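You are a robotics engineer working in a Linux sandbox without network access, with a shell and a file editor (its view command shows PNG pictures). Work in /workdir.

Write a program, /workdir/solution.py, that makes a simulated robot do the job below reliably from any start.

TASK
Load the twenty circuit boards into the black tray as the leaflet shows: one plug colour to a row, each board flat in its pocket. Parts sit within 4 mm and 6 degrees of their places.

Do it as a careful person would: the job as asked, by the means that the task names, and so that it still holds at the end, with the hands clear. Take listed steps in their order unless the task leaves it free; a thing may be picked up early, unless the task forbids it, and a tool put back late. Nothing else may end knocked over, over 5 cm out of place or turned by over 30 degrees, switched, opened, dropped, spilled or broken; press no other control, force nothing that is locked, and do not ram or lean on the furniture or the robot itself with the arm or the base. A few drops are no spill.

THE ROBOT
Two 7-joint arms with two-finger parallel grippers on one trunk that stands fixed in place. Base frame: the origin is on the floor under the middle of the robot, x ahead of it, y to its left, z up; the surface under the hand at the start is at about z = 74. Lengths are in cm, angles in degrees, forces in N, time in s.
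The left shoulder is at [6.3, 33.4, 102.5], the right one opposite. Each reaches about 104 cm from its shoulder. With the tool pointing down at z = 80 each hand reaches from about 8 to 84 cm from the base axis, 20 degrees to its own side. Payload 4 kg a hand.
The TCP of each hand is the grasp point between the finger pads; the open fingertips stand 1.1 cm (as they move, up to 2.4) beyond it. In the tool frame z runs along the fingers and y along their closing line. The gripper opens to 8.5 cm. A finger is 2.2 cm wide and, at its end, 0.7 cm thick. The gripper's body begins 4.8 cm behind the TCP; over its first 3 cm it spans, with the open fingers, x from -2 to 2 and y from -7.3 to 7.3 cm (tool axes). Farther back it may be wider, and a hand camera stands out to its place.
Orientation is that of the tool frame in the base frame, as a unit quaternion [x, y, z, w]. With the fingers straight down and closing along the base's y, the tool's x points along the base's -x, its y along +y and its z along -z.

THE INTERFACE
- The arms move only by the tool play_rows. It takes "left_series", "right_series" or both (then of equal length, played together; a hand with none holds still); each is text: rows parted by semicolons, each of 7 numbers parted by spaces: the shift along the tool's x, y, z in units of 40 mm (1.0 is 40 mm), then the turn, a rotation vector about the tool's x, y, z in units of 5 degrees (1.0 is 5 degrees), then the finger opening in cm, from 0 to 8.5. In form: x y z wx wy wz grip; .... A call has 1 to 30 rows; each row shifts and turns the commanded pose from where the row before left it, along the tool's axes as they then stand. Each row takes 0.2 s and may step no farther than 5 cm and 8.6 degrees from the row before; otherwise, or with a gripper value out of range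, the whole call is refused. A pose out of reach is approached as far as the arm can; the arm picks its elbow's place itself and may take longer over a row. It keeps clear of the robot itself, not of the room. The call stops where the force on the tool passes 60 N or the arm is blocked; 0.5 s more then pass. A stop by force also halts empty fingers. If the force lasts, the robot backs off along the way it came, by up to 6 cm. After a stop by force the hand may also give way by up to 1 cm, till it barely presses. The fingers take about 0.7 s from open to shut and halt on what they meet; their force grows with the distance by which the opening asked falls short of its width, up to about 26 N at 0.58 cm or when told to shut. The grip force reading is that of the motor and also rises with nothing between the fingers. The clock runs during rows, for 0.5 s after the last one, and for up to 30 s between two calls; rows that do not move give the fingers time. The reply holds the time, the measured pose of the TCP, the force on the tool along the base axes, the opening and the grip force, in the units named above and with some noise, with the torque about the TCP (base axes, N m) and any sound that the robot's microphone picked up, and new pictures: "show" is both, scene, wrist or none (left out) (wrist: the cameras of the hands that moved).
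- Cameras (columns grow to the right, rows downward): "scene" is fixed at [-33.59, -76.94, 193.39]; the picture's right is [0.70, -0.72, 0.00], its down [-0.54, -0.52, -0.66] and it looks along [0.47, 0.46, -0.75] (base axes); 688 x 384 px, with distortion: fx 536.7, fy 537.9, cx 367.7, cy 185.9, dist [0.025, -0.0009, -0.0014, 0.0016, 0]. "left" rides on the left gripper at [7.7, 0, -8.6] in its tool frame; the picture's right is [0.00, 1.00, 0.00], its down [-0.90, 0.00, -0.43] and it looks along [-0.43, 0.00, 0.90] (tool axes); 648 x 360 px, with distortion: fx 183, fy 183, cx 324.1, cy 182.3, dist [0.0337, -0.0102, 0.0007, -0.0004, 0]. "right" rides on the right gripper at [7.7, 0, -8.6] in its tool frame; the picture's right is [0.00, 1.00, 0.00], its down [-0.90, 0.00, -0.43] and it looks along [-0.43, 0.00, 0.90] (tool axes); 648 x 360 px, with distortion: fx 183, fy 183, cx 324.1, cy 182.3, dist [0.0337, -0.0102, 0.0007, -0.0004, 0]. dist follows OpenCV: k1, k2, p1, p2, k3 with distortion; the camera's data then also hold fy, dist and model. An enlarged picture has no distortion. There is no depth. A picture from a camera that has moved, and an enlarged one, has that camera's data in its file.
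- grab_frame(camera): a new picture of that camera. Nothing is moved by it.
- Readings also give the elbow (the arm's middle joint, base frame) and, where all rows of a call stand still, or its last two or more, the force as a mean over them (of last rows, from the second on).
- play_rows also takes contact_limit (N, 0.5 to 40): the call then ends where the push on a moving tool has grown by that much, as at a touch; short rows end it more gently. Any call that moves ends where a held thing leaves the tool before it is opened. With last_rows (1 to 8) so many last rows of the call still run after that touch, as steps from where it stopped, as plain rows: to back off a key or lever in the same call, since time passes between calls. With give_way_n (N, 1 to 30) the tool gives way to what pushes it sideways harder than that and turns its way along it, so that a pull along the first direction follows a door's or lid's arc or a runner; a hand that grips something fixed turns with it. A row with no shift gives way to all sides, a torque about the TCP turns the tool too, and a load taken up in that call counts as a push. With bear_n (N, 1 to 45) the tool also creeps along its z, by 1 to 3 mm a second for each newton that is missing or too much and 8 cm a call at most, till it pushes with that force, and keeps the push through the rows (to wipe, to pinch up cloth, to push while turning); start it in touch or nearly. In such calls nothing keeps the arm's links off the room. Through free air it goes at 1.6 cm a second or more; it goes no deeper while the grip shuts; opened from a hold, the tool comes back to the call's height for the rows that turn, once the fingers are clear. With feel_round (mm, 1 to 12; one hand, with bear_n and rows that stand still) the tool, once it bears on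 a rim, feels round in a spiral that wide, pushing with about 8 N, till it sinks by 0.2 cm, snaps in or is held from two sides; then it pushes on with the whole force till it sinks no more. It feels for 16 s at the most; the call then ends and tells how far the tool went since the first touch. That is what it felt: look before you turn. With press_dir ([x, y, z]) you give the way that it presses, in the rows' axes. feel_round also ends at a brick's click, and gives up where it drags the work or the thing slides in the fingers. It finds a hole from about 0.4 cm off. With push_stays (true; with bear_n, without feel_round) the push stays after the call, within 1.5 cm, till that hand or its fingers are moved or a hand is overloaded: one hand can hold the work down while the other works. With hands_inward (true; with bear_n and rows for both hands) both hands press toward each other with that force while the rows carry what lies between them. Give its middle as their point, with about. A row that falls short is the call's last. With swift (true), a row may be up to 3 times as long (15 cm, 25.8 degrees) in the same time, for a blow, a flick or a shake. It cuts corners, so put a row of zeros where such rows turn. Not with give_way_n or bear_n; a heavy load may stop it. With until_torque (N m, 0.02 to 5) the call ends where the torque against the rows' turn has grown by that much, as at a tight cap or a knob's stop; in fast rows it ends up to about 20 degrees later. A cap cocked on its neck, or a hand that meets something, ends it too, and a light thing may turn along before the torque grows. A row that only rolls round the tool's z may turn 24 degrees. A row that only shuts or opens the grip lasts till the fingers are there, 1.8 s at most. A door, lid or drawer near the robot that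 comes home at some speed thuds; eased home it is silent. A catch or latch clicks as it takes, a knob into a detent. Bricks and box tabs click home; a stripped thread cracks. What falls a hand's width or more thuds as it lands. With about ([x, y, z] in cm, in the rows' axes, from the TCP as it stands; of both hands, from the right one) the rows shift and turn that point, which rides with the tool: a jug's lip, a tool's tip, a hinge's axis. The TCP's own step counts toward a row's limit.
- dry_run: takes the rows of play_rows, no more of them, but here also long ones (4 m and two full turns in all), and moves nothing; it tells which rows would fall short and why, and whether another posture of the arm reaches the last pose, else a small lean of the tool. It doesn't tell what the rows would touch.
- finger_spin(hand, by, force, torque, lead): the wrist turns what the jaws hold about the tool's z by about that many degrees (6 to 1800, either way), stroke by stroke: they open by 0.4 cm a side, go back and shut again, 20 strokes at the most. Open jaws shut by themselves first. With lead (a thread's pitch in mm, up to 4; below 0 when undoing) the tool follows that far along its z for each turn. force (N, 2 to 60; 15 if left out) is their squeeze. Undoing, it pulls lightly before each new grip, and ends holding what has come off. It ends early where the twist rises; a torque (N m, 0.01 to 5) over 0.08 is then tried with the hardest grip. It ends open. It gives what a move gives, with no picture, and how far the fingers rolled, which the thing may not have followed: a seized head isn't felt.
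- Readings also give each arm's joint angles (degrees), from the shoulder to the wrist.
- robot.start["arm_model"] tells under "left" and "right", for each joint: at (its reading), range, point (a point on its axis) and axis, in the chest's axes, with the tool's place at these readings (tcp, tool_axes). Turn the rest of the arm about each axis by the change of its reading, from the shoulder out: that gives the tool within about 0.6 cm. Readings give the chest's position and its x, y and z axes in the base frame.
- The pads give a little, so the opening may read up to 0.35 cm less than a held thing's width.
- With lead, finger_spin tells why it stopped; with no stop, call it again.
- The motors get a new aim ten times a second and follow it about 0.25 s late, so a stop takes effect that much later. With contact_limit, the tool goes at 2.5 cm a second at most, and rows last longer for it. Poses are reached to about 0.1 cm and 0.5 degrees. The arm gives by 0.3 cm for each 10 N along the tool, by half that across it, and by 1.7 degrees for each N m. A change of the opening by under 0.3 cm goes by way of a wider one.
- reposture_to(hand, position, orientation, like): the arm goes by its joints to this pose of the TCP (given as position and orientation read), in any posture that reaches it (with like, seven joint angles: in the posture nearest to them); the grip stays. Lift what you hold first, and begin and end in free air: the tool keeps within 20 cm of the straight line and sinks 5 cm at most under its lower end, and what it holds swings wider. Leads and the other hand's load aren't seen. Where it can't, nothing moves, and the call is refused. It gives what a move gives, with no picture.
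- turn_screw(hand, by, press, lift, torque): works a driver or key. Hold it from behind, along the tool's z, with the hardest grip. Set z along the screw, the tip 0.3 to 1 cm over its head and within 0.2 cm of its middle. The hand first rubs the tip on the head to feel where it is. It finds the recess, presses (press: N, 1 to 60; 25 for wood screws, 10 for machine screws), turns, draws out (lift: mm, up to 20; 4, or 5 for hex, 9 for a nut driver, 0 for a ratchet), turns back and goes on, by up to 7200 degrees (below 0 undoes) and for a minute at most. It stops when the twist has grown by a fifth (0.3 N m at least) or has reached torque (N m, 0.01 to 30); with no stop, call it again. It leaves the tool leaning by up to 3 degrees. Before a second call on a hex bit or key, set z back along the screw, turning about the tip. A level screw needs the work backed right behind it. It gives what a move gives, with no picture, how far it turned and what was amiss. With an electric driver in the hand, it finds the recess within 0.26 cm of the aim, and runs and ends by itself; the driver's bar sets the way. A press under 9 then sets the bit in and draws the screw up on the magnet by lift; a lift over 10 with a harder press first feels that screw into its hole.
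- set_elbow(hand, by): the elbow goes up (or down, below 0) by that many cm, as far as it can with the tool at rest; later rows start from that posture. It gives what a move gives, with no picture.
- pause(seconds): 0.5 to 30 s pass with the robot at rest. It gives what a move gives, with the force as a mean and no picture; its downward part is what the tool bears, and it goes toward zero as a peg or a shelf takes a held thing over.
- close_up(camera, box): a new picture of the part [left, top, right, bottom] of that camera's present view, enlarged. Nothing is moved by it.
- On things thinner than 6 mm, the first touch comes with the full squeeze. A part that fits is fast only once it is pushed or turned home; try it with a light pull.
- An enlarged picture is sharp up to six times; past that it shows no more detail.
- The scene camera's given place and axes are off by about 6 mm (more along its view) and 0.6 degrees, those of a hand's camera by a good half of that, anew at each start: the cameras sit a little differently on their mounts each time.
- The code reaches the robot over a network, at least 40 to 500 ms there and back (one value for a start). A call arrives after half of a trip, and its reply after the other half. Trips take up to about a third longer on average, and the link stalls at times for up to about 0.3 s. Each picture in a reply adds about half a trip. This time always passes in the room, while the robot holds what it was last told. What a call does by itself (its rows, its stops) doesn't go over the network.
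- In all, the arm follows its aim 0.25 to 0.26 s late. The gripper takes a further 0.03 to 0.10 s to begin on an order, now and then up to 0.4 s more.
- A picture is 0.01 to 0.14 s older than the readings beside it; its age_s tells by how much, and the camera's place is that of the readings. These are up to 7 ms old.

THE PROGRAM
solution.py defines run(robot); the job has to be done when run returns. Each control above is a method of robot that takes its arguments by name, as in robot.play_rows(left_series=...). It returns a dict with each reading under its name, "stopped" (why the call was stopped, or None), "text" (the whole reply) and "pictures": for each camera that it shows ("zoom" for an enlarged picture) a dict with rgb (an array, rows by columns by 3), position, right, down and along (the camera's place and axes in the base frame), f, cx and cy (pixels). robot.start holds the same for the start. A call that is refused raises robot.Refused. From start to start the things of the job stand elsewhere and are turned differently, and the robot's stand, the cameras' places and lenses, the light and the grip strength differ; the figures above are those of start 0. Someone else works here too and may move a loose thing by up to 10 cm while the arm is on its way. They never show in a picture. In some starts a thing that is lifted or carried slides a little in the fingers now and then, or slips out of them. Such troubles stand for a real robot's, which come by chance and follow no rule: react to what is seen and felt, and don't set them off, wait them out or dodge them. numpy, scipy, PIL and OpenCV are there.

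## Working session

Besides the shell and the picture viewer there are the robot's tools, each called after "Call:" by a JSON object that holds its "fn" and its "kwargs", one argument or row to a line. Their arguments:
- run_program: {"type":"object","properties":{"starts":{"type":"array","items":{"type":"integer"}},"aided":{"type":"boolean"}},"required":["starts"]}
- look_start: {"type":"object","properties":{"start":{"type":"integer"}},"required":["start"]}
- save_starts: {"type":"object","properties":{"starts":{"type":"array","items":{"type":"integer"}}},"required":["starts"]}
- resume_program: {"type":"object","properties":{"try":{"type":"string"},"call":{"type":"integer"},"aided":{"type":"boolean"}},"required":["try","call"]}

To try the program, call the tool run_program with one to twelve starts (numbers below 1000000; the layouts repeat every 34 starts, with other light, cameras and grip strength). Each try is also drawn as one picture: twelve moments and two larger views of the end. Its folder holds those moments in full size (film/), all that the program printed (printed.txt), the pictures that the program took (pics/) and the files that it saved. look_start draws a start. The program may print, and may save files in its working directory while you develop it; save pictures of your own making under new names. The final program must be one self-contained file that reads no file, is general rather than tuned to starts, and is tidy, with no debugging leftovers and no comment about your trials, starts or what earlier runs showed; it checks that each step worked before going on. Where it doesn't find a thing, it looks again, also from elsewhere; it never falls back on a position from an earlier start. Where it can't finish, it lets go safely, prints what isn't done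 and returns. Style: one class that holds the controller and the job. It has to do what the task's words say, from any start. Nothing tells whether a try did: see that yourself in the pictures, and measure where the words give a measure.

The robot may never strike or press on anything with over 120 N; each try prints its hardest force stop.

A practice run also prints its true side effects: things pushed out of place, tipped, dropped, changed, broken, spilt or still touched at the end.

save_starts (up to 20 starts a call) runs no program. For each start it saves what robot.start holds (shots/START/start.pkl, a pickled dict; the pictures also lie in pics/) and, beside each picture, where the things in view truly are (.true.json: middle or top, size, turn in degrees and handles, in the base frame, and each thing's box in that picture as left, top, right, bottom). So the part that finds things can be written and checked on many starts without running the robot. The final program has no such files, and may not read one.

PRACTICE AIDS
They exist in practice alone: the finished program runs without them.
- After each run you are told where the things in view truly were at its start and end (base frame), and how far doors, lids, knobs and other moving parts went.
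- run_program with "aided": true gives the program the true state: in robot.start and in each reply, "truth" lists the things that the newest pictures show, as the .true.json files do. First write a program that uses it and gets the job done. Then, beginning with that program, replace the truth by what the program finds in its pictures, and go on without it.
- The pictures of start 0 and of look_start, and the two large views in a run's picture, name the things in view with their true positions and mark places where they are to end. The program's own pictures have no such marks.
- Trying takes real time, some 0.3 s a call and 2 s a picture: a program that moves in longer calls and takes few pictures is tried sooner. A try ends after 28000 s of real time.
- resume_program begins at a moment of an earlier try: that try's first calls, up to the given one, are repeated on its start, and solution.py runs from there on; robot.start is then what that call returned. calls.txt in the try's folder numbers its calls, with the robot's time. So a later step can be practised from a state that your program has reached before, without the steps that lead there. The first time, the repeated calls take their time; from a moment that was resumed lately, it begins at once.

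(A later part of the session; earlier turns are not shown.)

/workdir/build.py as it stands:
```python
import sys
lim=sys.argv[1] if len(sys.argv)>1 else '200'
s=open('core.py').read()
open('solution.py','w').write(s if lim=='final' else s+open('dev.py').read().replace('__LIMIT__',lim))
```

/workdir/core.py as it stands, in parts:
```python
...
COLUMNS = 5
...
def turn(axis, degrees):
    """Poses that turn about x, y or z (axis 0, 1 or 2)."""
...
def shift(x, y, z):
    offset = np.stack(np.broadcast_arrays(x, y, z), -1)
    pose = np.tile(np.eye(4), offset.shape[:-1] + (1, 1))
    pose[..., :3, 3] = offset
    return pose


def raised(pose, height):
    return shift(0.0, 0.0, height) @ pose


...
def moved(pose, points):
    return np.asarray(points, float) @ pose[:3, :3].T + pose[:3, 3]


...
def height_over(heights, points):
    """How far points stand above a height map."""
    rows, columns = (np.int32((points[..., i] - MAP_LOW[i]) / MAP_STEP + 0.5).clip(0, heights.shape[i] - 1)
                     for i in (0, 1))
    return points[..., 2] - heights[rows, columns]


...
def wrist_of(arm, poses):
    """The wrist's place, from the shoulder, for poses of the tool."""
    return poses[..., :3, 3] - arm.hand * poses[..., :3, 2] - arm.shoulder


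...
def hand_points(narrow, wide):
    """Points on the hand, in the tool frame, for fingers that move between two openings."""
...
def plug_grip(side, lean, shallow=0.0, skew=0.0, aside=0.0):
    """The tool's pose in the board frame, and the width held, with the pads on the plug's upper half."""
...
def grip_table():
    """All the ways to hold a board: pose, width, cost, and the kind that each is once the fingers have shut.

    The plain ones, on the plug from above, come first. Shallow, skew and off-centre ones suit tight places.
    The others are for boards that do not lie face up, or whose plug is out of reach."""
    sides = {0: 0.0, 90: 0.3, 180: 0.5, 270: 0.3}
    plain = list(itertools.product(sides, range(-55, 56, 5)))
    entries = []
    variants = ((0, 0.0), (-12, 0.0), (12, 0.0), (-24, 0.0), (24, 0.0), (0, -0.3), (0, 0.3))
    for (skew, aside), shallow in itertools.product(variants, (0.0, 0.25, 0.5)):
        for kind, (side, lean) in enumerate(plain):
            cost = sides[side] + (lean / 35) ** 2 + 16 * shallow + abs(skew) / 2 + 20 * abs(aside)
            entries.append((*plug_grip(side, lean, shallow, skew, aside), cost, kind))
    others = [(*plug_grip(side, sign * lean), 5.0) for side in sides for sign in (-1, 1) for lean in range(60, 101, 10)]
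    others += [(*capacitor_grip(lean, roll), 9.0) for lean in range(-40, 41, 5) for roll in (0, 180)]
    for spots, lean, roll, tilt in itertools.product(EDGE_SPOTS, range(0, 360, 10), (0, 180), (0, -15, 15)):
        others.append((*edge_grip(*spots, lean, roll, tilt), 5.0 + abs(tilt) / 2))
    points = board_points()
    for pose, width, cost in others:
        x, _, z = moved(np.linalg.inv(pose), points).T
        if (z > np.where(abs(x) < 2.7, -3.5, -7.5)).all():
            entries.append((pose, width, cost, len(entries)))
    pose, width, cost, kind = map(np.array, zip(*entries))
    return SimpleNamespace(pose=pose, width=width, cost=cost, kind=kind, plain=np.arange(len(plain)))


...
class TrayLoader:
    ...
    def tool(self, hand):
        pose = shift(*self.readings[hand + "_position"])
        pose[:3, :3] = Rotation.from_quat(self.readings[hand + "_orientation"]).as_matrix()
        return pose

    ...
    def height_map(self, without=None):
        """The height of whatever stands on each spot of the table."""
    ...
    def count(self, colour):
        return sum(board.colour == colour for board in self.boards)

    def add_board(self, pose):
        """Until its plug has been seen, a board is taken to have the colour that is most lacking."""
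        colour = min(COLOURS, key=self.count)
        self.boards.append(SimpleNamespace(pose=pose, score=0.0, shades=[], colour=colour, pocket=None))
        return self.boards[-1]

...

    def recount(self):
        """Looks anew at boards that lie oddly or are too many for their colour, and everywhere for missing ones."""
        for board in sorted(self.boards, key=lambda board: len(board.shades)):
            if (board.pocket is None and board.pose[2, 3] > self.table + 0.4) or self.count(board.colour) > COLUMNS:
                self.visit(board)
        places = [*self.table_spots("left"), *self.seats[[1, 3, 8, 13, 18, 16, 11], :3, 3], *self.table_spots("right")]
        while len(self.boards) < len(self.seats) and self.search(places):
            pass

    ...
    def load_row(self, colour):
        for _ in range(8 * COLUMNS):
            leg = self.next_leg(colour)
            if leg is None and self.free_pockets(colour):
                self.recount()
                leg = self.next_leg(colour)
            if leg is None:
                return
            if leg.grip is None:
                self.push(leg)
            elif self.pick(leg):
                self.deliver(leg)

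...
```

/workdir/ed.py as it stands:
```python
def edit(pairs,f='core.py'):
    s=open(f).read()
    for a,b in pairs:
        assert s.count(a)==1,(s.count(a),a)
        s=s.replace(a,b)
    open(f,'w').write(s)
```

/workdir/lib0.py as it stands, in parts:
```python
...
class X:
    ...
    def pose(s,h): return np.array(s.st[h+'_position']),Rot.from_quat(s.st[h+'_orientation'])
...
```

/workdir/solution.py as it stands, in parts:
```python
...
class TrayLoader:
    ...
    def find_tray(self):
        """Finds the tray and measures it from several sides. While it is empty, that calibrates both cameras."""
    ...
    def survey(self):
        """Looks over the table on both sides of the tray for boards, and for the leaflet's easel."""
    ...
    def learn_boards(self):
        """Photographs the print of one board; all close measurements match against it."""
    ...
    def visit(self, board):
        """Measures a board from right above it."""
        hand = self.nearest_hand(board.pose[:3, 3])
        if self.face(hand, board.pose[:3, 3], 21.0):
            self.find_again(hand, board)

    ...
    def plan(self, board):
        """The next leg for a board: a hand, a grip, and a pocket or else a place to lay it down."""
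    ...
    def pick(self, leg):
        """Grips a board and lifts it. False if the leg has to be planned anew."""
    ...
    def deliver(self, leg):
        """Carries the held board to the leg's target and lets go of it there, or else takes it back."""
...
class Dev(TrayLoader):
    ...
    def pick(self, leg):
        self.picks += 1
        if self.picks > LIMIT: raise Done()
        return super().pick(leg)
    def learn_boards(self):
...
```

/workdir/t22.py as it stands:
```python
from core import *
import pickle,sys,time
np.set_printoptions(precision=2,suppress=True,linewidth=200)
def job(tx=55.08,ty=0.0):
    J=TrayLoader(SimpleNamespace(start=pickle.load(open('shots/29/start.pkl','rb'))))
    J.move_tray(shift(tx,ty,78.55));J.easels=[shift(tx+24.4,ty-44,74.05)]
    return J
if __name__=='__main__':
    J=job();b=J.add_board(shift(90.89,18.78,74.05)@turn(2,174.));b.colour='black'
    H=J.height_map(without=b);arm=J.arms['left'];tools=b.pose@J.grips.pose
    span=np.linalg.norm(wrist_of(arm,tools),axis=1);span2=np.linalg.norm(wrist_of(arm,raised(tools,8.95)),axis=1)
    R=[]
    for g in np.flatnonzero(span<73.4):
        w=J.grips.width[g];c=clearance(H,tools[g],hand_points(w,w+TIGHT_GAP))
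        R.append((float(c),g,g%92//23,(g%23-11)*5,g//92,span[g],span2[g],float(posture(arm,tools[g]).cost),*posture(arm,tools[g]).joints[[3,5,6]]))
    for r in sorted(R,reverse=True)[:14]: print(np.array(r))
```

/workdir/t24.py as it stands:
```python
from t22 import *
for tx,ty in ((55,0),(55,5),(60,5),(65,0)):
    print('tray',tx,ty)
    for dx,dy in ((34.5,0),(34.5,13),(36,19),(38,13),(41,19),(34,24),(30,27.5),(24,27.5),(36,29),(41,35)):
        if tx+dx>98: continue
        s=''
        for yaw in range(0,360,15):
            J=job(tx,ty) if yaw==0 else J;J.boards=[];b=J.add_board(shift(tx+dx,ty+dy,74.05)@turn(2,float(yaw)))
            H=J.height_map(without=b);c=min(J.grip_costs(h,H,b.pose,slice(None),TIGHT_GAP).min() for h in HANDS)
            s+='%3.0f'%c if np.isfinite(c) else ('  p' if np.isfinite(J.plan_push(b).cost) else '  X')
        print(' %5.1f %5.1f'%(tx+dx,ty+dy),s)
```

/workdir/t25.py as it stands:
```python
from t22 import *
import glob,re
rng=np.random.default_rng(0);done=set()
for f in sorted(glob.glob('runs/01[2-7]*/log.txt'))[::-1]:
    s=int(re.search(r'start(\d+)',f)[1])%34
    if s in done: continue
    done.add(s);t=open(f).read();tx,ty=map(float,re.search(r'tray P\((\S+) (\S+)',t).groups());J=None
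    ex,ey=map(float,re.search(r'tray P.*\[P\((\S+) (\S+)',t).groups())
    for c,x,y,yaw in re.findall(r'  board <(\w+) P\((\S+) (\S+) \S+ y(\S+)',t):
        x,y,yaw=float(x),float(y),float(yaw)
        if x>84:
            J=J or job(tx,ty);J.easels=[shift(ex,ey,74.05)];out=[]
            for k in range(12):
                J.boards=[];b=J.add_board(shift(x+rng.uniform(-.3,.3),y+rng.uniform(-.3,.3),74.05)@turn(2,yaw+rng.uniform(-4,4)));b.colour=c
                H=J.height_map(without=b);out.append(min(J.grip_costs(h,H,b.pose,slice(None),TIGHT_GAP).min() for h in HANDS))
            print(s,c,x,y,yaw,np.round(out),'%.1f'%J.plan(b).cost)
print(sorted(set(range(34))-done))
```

```bash
cd /workdir && cat > e8.py <<'EOF'
from ed import edit
edit([
('''def posture(arm, poses):
    """The easiest posture for each pose of the tool. Its cost is infinite where there is none."""''',
'''def posture(arm, poses, least_bend=20.0):
    """The easiest posture for each pose of the tool. Its cost is infinite where there is none."""'''),
('q4 - 20, 139 - q4','q4 - least_bend, 139 - q4'),
('''        cost = np.maximum(posture(arm, tools).cost, posture(arm, raised(tools, lift)).cost)
''','''        lifted = np.minimum(posture(arm, raised(tools, lift)).cost, posture(arm, raised(tools, lift), 8.0).cost + 6.0)
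        cost = np.maximum(posture(arm, tools).cost, lifted)
'''),
])
EOF
cp core.py core_v5.py; cat > t26.py <<'EOF'
from t22 import *
J=job();b=J.add_board(shift(90.89,18.78,74.05)@turn(2,174.));H=J.height_map(without=b);arm=J.arms['left']
for lean in (20,22.5,25,27.5,30):
  for side,sg in ((0,1),(180,-1)):
    for aside in (-0.4,-0.3,0,0.3):
        p,w=plug_grip(side,sg*lean,0.5,0,sg*aside);T=b.pose@p;pts=hand_points(w,w+.6);h=height_over(H,moved(T,pts));i=h.argmin()
        print(lean,side,aside,'%.2f'%h[i],pts[i],moved(T,pts[i]),'%.1f %.1f'%(np.linalg.norm(wrist_of(arm,T)),np.linalg.norm(wrist_of(arm,raised(T,8.95)))))
EOF
OMP_NUM_THREADS=1 python3 t26.py | grep -v " 180 "
```

```text
20 0 -0.4 0.14 [-2.1  7.3 -4.6] [83.47 11.26 81.84] 72.7 73.8
20 0 -0.3 0.14 [-2.1   5.68 -4.6 ] [83.46 12.9  81.84] 72.5 73.6
20 0 0 0.14 [-2.1   0.81 -4.6 ] [83.43 17.79 81.84] 72.0 73.1
20 0 0.3 -0.40 [-1.5   4.02 -3.8 ] [83.39 14.57 81.3 ] 71.4 72.6
22.5 0 -0.4 -0.01 [-2.1   5.68 -4.6 ] [83.48 12.89 81.69] 71.4 72.5
22.5 0 -0.3 -0.01 [-2.1   4.06 -4.6 ] [83.47 14.53 81.69] 71.2 72.3
22.5 0 0 -0.01 [-2.1  -0.81 -4.6 ] [83.44 19.42 81.69] 70.7 71.8
22.5 0 0.3 -1.35 [-1.5   5.25 -2.9 ] [83.47 13.33 80.35] 70.1 71.3
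25 0 -0.4 -0.17 [-2.1   4.06 -4.6 ] [83.47 14.53 81.53] 70.1 71.2
25 0 -0.3 -0.17 [-2.1   2.43 -4.6 ] [83.46 16.16 81.53] 69.9 71.0
25 0 0 -0.17 [-2.1  -2.43 -4.6 ] [83.43 21.06 81.53] 69.4 70.4
25 0 0.3 -1.46 [-1.5   4.02 -2.9 ] [83.48 14.57 80.24] 68.9 69.9
27.5 0 -0.4 -0.34 [-2.1   2.43 -4.6 ] [83.45 16.16 81.36] 68.8 69.8
27.5 0 -0.3 -0.34 [-2.1   0.81 -4.6 ] [83.44 17.79 81.36] 68.6 69.6
27.5 0 0 -0.77 [-1.5   4.02 -3.8 ] [83.47 14.57 80.93] 68.1 69.1
27.5 0 0.3 -1.57 [-1.5   2.78 -2.9 ] [83.47 15.81 80.13] 67.6 68.6
30 0 -0.4 -0.52 [-2.1   0.81 -4.6 ] [83.46 17.79 81.18] 67.6 68.5
30 0 -0.3 -0.52 [-2.1  -0.81 -4.6 ] [83.45 19.42 81.18] 67.4 68.3
30 0 0 -0.92 [-1.5   2.78 -3.8 ] [83.45 15.81 80.78] 66.9 67.8
30 0 0.3 -1.70 [-1.5   1.55 -2.9 ] [83.49 17.04 80.  ] 66.3 67.3
```

```bash
cd /workdir && cat > e8.py <<'EOF'
from ed import edit
edit([
('''def posture(arm, poses):
''','''def posture(arm, poses, least_bend=18.0):
'''),
('q4 - 20, 139 - q4','q4 - least_bend, 139 - q4'),
('''posture(arm, raised(tools, lift)).cost)
''','''posture(arm, raised(tools, lift), least_bend=7.0).cost)
'''),
('''    def recount(self):
        """Looks anew at boards that lie oddly or are too many for their colour, and everywhere for missing ones."""
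        for board in sorted(self.boards, key=lambda board: len(board.shades)):
            if (board.pocket is None and board.pose[2, 3] > self.table + 0.4) or self.count(board.colour) > COLUMNS:
''','''    def recount(self, colour=None):
        """Looks anew at the loose boards of a colour and at all doubtful ones, and everywhere for missing ones."""
        for board in sorted(self.boards, key=lambda board: len(board.shades)):
            wanted = board.pocket is None and (board.colour == colour or board.pose[2, 3] > self.table + 0.4)
            if wanted or self.count(board.colour) > COLUMNS:
'''),
('''                self.recount()
                leg =''','''                self.recount(colour)
                leg ='''),
])
EOF
python3 e8.py; OMP_NUM_THREADS=1 python3 t25.py | head -4;  OMP_NUM_THREADS=1 python3 t24.py > o1.txt; sed -i 's/(24, 0.0), (0, -0.3), (0, 0.3))/(24, 0.0))#(0, -0.3), (0, 0.3))/' core.py;  OMP_NUM_THREADS=1 python3 t25.py | head -4 ; OMP_NUM_THREADS=1 python3 t24.py > o2.txt; sed -i 's/(24, 0.0))#(0, -0.3)/(24, 0.0), (0, -0.3)/' core.py; grep -o X o1.txt | wc -l; grep -o X o2.txt | wc -l
```

```text
33 black 85.61 28.1 66.0 [0. 0. 0. 0. 0. 0. 0. 0. 0. 0. 0. 0.] 0.8
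31 black 91.26 31.66 -12.0 [3. 4. 4. 4. 4. 4. 4. 4. 4. 4. 4. 4.] 5.8
29 black 90.89 18.78 174.0 [ 5.  5.  8.  5.  5. inf inf  8.  5.  5.  5.  5.] 5.3
26 black 92.51 28.76 -126.0 [1. 1. 1. 1. 1. 1. 1. 1. 1. 1. 1. 1.] 1.4
33 black 85.61 28.1 66.0 [0. 0. 0. 0. 0. 0. 0. 0. 0. 0. 0. 0.] 0.8
31 black 91.26 31.66 -12.0 [3. 4. 4. 4. 4. 4. 4. 4. 4. 4. 4. 4.] 5.8
29 black 90.89 18.78 174.0 [ 5.  5. inf  5.  5. inf inf inf  5.  5.  5.  5.] 5.3
26 black 92.51 28.76 -126.0 [1. 1. 1. 1. 1. 1. 1. 1. 1. 1. 1. 1.] 1.4
149
155
```

```bash
cd /workdir && cat > exp4.py <<'EOF'

class Dev(Dev):
    def work(self):
        self.find_tray(); self.survey(); self.learn_boards()
        for _ in range(5):
            far = [b for b in self.boards if b.pocket is None and b.pose[0, 3] > 84]
            if not far: break
            leg = self.plan(far[0])
            if not np.isfinite(leg.cost): self.visit(far[0])
            elif self.pick(leg): self.deliver(leg)
EOF
python3 build.py 300 && cat exp4.py >> solution.py && python3 -c "import solution"
```

```text
(no output)
```

Call:
{"fn": "run_program", "kwargs": {
  "starts": [29,63]
}}

```text
start 29: the program ran to its end; ended at 237 s after 156 calls; force stops 0; side effects: none; picture: runs/018_start29/film.png
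truly, at the start (base frame, cm): white-plug board middle [57.9, -51.4, 75.1], turned -142.0 degrees; white-plug board middle [49.2, -34.2, 75.1], turned 100.0 degrees; white-plug board middle [29.0, -26.5, 75.1], turned -82.0 degrees; white-plug board middle [57.1, 35.1, 75.1], turned 92.0 degrees; white-plug board middle [46.6, -42.6, 75.1], turned 91.0 degrees; orange-plug board middle [73.0, -45.6, 75.1], turned -22.0 degrees; orange-plug board middle [31.4, 31.8, 75.1], turned -18.0 degrees; orange-plug board middle [43.4, 31.8, 75.1], turned 178.0 degrees; orange-plug board middle [33.0, 56.6, 75.1], turned -76.0 degrees; orange-plug board middle [44.0, -54.5, 75.1], turned -8.0 degrees; blue-plug board middle [44.0, 55.7, 75.2], turned -14.0 degrees; blue-plug board middle [65.4, -28.2, 75.2], turned -160.0 degrees; blue-plug board middle [58.5, 58.3, 75.2], turned -164.0 degrees; blue-plug board middle [61.0, -38.9, 75.2], turned 79.0 degrees; blue-plug board middle [31.2, -36.0, 75.2], turned 101.0 degrees; black-plug board middle [32.7, -47.5, 75.2], turned -52.0 degrees
truly, at the end (base frame, cm): white-plug board middle [57.9, -51.4, 75.1], turned -142.0 degrees; white-plug board middle [49.2, -34.2, 75.1], turned 100.0 degrees; white-plug board middle [29.0, -26.5, 75.1], turned -82.0 degrees; white-plug board middle [57.1, 35.1, 75.1], turned 92.0 degrees; white-plug board middle [46.6, -42.6, 75.1], turned 91.0 degrees; orange-plug board middle [73.0, -45.6, 75.1], turned -22.0 degrees; orange-plug board middle [31.4, 31.8, 75.1], turned -18.0 degrees; orange-plug board middle [43.4, 31.8, 75.1], turned 178.0 degrees; orange-plug board middle [33.0, 56.6, 75.1], turned -76.0 degrees; orange-plug board middle [44.0, -54.5, 75.1], turned -8.0 degrees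; blue-plug board middle [44.0, 55.7, 75.2], turned -14.0 degrees; blue-plug board middle [65.4, -28.2, 75.2], turned -160.0 degrees; blue-plug board middle [58.5, 58.3, 75.2], turned -164.0 degrees; blue-plug board middle [61.0, -38.9, 75.2], turned 79.0 degrees; blue-plug board middle [31.2, -36.0, 75.2], turned 101.0 degrees; black-plug board middle [32.7, -47.5, 75.2], turned -52.0 degrees
Not done. Boards missing from their rows: 5 white, 5 orange, 5 blue, 4 black.
picks 1 calls 156 pics 41 sim 237 real 142 cpu 18

start 63: the program ran to its end; ended at 232 s after 146 calls; force stops 0; side effects: none; picture: runs/018_start63/film.png
truly, at the start (base frame, cm): white-plug board middle [57.9, -51.4, 75.1], turned -142.0 degrees; white-plug board middle [49.2, -34.2, 75.1], turned 100.0 degrees; white-plug board middle [29.0, -26.5, 75.1], turned -82.0 degrees; white-plug board middle [57.1, 35.1, 75.1], turned 92.0 degrees; white-plug board middle [46.6, -42.6, 75.1], turned 91.0 degrees; orange-plug board middle [73.0, -45.6, 75.1], turned -22.0 degrees; orange-plug board middle [31.4, 31.8, 75.1], turned -18.0 degrees; orange-plug board middle [43.4, 31.8, 75.1], turned 178.0 degrees; orange-plug board middle [33.0, 56.6, 75.1], turned -76.0 degrees; orange-plug board middle [44.0, -54.5, 75.1], turned -8.0 degrees; blue-plug board middle [44.0, 55.7, 75.2], turned -14.0 degrees; blue-plug board middle [65.4, -28.2, 75.2], turned -160.0 degrees; blue-plug board middle [58.5, 58.3, 75.2], turned -164.0 degrees; blue-plug board middle [61.0, -38.9, 75.2], turned 79.0 degrees; blue-plug board middle [31.2, -36.0, 75.2], turned 101.0 degrees; black-plug board middle [32.7, -47.5, 75.2], turned -52.0 degrees
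truly, at the end (base frame, cm): white-plug board middle [57.9, -51.4, 75.1], turned -142.0 degrees; white-plug board middle [49.2, -34.2, 75.1], turned 100.0 degrees; white-plug board middle [29.0, -26.5, 75.1], turned -82.0 degrees; white-plug board middle [57.1, 35.1, 75.1], turned 92.0 degrees; white-plug board middle [46.6, -42.6, 75.1], turned 91.0 degrees; orange-plug board middle [73.0, -45.6, 75.1], turned -22.0 degrees; orange-plug board middle [31.4, 31.8, 75.1], turned -18.0 degrees; orange-plug board middle [43.4, 31.8, 75.1], turned 178.0 degrees; orange-plug board middle [33.0, 56.6, 75.1], turned -76.0 degrees; orange-plug board middle [44.0, -54.5, 75.1], turned -8.0 degrees; blue-plug board middle [44.0, 55.7, 75.2], turned -14.0 degrees; blue-plug board middle [65.4, -28.2, 75.2], turned -160.0 degrees; blue-plug board middle [58.5, 58.3, 75.2], turned -164.0 degrees; blue-plug board middle [61.0, -38.9, 75.2], turned 79.0 degrees; blue-plug board middle [31.2, -36.0, 75.2], turned 101.0 degrees; black-plug board middle [32.7, -47.5, 75.2], turned -52.0 degrees
Not done. Boards missing from their rows: 5 white, 5 orange, 5 blue, 4 black.
picks 1 calls 146 pics 39 sim 232 real 137 cpu 18
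```

```bash
cd /workdir && for s in 29 63; do awk '/=learn_boards/{f=1} f' runs/018_start$s/log.txt | grep -v "^end\|travel\|settle\|measure_held$\|=feel_to" | sed -E 's/ +/ /g' | cut -c1-170 | head -42; done
```

```text
=learn_boards None 
plan <black P(90.90 18.77 74.05 y174.0 t0.0) pk=None>
=plan leg<c5.0 <black P(90.90 18.77 74.05 y174.0 t0.0) pk=None> left g199(side0 lean20 var2) -> P(38.29 14.73 77.55 y-0.0 t0.0) pk=True> 
pick leg<c5.0 <black P(90.90 18.77 74.05 y174.0 t0.0) pk=None> left g199(side0 lean20 var2) -> P(38.29 14.73 77.55 y-0.0 t0.0) pk=True>
 #132 t197.9 play_rows right rows15 [ 38.15 -60.03 100.12] F [-0.2 0. 0. ] o 8.52 g 0.1 q [-42 18 -2 94 1 68 0] 
 #134 t203.4 play_rows left rows23 [86.99 18.18 82.1 ] F [ 0.3 0.2 -0.5] o 8.51 g 0.1 q [11 75 1 20 1 66 -5] 
 measure left <black P(90.90 18.77 74.05 y174.0 t0.0) pk=None>
 fits view35 [55] P(90.75 18.77 74.03 y174.0 t0.2)
 =measure True <black P(90.74 18.77 74.04 y174.0 t0.0) pk=None>
 #136 t205.3 play_rows left rows2 [86.98 18.16 82.12] F [ 0. 0.4 -0.1] o 4.9 g 0.0 q [11 75 1 20 1 66 -5] 
 #137 t206.8 play_rows left rows4 [86.84 18.24 80.01] F [ 0.4 0.1 -1.1] o 4.9 g 0.1 q [11 75 1 23 1 62 -5] 
 feel_to left T(86.90 18.22 78.23 y174.0 t20.0)
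 #138 t208.7 play_rows left rows6 [86.94 18.23 78.16] F [ 0.4 0.9 -1. ] o 4.9 g 0.1 q [11 75 1 26 1 59 -6] 
 #139 t210.2 play_rows left rows2 [86.89 18.19 78.13] F [ 0.2 0.4 -0.6] o 3.52 g 34.4 q [11 75 1 26 1 58 -6] 
 #140 t211.9 play_rows left rows5 [86.96 18.19 81.15] F [-0.4 0.6 0.3] o 3.52 g 35.1 q [11 74 1 24 1 62 -6] 
 fits view36 [55] P(90.85 18.67 77.10 y174.7 t0.2)
 =measure_held True P(90.85 18.67 77.10 y174.7 t0.2) dgrip [-0.04 0.1 0.03 -0.16 0.06 0.68]
=pick True 
deliver leg<c5.0 <black P(90.74 18.77 74.04 y174.0 t0.0) pk=None> left g199(side0 lean20 var2) -> P(38.29 14.73 77.55 y-0.0 t0.0) pk=True>
 insert P(-16.80 14.72 -1.00 y-0.0 t0.0)
 #143 t219.1 play_rows left rows29 [41.94 15.64 85.62] F [-0.5 0.2 -0.4] o 3.52 g 34.8 q [ -9 50 -52 91 26 73 132] 
 fits view37 [52] P(38.01 14.73 81.57 y0.1 t0.3)
 =measure_held True P(38.01 14.73 81.57 y0.1 t0.3) dgrip [-0.11 -0.09 0. 0.19 0.08 0.07]
 TRAYFIT view38 n1 [-0.02 -0. -0.02] local [-0.02 0. ] sum 45.00 min 0.00
 #146 t221.3 play_rows left rows4 [42.26 15.71 83.84] F [-0.3 0.1 -0.2] o 3.52 g 35.0 q [ -8 52 -51 92 28 71 132] 
 #147 t222.2 play_rows left rows1 [42.19 15.68 83.03] F [0.8 0.3 0.1] o 3.52 g 34.9 q [ -8 53 -50 92 28 70 132] 
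 feel_to left T(42.20 15.65 81.25 y-0.6 t20.3)
 #148 t224.2 play_rows left rows6 [42.2 15.61 81.24] F [-0.2 0.5 -0.5] o 3.52 g 35.0 q [ -8 54 -49 93 30 68 131] 
 fits view39 [45] P(38.25 14.68 77.20 y-0.2 t0.4)
 =measure_held True P(38.25 14.68 77.20 y-0.2 t0.4) dgrip [-0.03 -0.03 0.03 -0.02 -0.17 -0.03]
 =insert True 
 release 0.60
 #150 t225.9 play_rows left rows2 [42.22 15.59 81.27] F [-0.2 0. -0.3] o 4.11 g 0.1 q [ -8 54 -49 93 30 68 131] 
 #151 t227.4 play_rows left rows4 [42.27 15.61 85.48] F [ 0.2 -0.1 -0.2] o 4.11 g 0.1 q [ -9 50 -52 91 27 73 132] 
 #152 t228.9 play_rows left rows2 [42.27 15.6 85.38] F [-1.7 0.2 -0.3] o 8.52 g 0.1 q [ -9 51 -52 91 27 73 132] 
 measure left <black P(38.25 14.68 77.20 y-0.2 t0.4) pk=None>
 fits view40 [46] P(38.30 14.66 77.13 y-0.3 t0.2)
 =measure True <black P(38.30 14.66 77.11 y-0.3 t0.0) pk=15> seat [ 0.02 -0.08 0.06 -0. 0. -0.23]
 =release None 
=deliver None 
 #155 t233.5 play_rows left rows16 [53.19 35.71 92.19] F [-0.1 0.6 -0.6] o 8.52 g 0.0 q [-28 31 -28 94 5 55 72] 
 #156 t237.4 play_rows left rows16 [ 37.93 60.04 100.01] F [-0.1 0.1 -0.1] o 8.52 g 0.1 q [-36 17 6 95 -2 68 2] 
=learn_boards None 
plan <black P(90.93 18.93 73.99 y174.0 t0.0) pk=None>
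=plan leg<c5.0 <black P(90.93 18.93 73.99 y174.0 t0.0) pk=None> left g199(side0 lean20 var2) -> P(38.31 14.66 77.49 y0.1 t0.0) pk=True> 
pick leg<c5.0 <black P(90.93 18.93 73.99 y174.0 t0.0) pk=None> left g199(side0 lean20 var2) -> P(38.31 14.66 77.49 y0.1 t0.0) pk=True>
 #123 t194.5 play_rows left rows20 [87.25 18.3 82.4 ] F [-0.1 0.1 0.5] o 8.53 g 0.0 q [11 75 -1 19 3 66 -6] 
 measure left <black P(90.93 18.93 73.99 y174.0 t0.0) pk=None>
 fits view33 [54] P(90.89 18.98 73.97 y174.1 t0.3)
 =measure True <black P(90.89 18.98 73.98 y174.1 t0.0) pk=None>
 #125 t196.6 play_rows left rows2 [87.24 18.3 82.39] F [-0.2 0.6 -0.2] o 4.92 g 0.1 q [11 75 -1 19 3 66 -6] 
 #126 t198.2 play_rows left rows4 [86.97 18.32 80.06] F [ 0.8 0. -0.3] o 4.92 g 0.0 q [11 75 -1 23 3 62 -6] 
 feel_to left T(87.04 18.42 78.17 y174.1 t20.0)
 #127 t200.2 play_rows left rows6 [87.16 18.43 78.06] F [-0.4 0. 0.1] o 4.92 g 0.0 q [10 76 -1 24 3 60 -6] 
 #128 t201.7 play_rows left rows2 [87.15 18.45 78.05] F [-0.2 0. -0.9] o 3.53 g 25.6 q [10 76 -1 24 3 60 -5] 
 #129 t203.4 play_rows left rows5 [87.07 18.51 81.16] F [ 0. 1.4 -0.6] o 3.53 g 25.3 q [10 74 -1 22 3 63 -5] 
 fits view34 [55] P(90.85 19.13 77.06 y173.4 t0.3)
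 =measure_held True P(90.85 19.13 77.06 y173.4 t0.3) dgrip [-0.03 -0.1 -0.03 0.17 0.2 -0.69]
=pick True 
deliver leg<c5.0 <black P(90.89 18.98 73.98 y174.1 t0.0) pk=None> left g199(side0 lean20 var2) -> P(38.31 14.66 77.49 y0.1 t0.0) pk=True>
 insert P(-16.80 14.72 -1.00 y-0.0 t0.0)
 #132 t210.7 play_rows left rows29 [41.98 15.53 85.67] F [-0.9 0. -1.1] o 3.53 g 25.6 q [ -9 50 -52 92 27 73 130] 
 fits view35 [51] P(38.31 14.62 81.58 y0.4 t0.6)
 =measure_held True P(38.31 14.62 81.58 y0.4 t0.6) dgrip [-0.01 0.15 0.02 -0.2 -0.49 0.19]
 TRAYFIT view36 n1 [-0.05 0.08 -0.08] local [-0.05 0.09] sum 43.00 min 0.00
 #135 t213.2 play_rows left rows4 [42.02 15.56 83.86] F [ 0.6 0.3 -0.1] o 3.53 g 26.0 q [ -9 52 -52 92 28 71 130] 
 #136 t214.8 play_rows left rows4 [41.96 15.74 82.93] F [ 0.4 -0.6 0.1] o 3.53 g 25.9 q [ -9 53 -51 93 29 70 130] 
 #137 t215.8 play_rows left rows1 [41.99 15.58 82.9 ] F [ 0.1 0.6 -1.1] o 3.53 g 26.4 q [ -8 53 -51 92 29 70 130] 
 feel_to left T(42.00 15.64 81.18 y0.1 t20.4)
 #138 t217.8 play_rows left rows6 [41.94 15.69 81.21] F [ 1.3 1.2 -0.2] o 3.53 g 25.9 q [ -8 54 -50 94 30 68 129] 
 fits view37 [48] P(38.26 14.80 77.15 y-0.0 t0.8)
 =measure_held True P(38.26 14.80 77.15 y-0.0 t0.8) dgrip [ 0.02 -0.02 0.01 0.46 0.04 -0.13]
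 =insert True 
 release 0.60
 #140 t219.6 play_rows left rows2 [41.94 15.69 81.2 ] F [-1. -0.1 -0.2] o 4.09 g 0.1 q [ -8 54 -50 94 30 68 129] 
 #141 t221.2 play_rows left rows4 [42.02 15.74 85.19] F [0.1 0.1 0.3] o 4.11 g 0.0 q [ -9 51 -52 92 28 73 130] 
 #142 t222.7 play_rows left rows2 [42. 15.73 85.17] F [ 0.6 -0.7 -0.6] o 8.49 g 0.1 q [ -9 51 -52 92 28 73 130] 
 measure left <black P(38.26 14.80 77.15 y-0.0 t0.8) pk=None>
 fits view38 [48] P(38.27 14.78 77.06 y-0.0 t0.6)
 =measure True <black P(38.27 14.78 77.03 y-0.0 t0.0) pk=15> seat [-0.01 0.02 0.04 0. -0. -0.03]
 =release None 
=deliver None 
 #145 t227.5 play_rows left rows16 [53.09 35.74 92.01] F [-0.1 -0.6 -0.1] o 8.49 g 0.1 q [-29 31 -29 95 5 55 71] 
 #146 t231.5 play_rows left rows16 [38.25 59.98 99.77] F [-0.1 -0.3 0.1] o 8.49 g 0.0 q [-37 18 5 94 -2 68 2] 
```

```bash
cd /workdir && ls && python3 build.py 300 && wc -l core.py solution.py && awk 'length>120' core.py | head
```

```text
build.py
cal7.pkl
collect7.py
core.py
core_v1.py
core_v2.py
core_v3.py
core_v4.py
core_v5.py
dev.py
e1.py
e2.py
e3.py
e4.py
e5.py
e6.py
e7.py
e8.py
ed.py
ev.py
exp1.py
exp2.py
exp3.py
exp4.py
geo.py
lib0.py
lib1.py
log.txt
mont.py
o1.txt
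o2.txt
odd.py
pics
r23.npy
runs
seatstat.py
shots
solution.py
start0
sv.py
t10.py
t11.py
t12.py
t13.py
t2.py
t20.py
t21.py
t22.py
t23.py
t24.py
t25.py
t26.py
t3.py
t4.py
t5.py
t6.py
t7.py
t8.py
t9.py
trayfind0.py
trays0.pkl
truthall.py
v
vis1.py
  1563 core.py
  1698 solution.py
  3261 total
```

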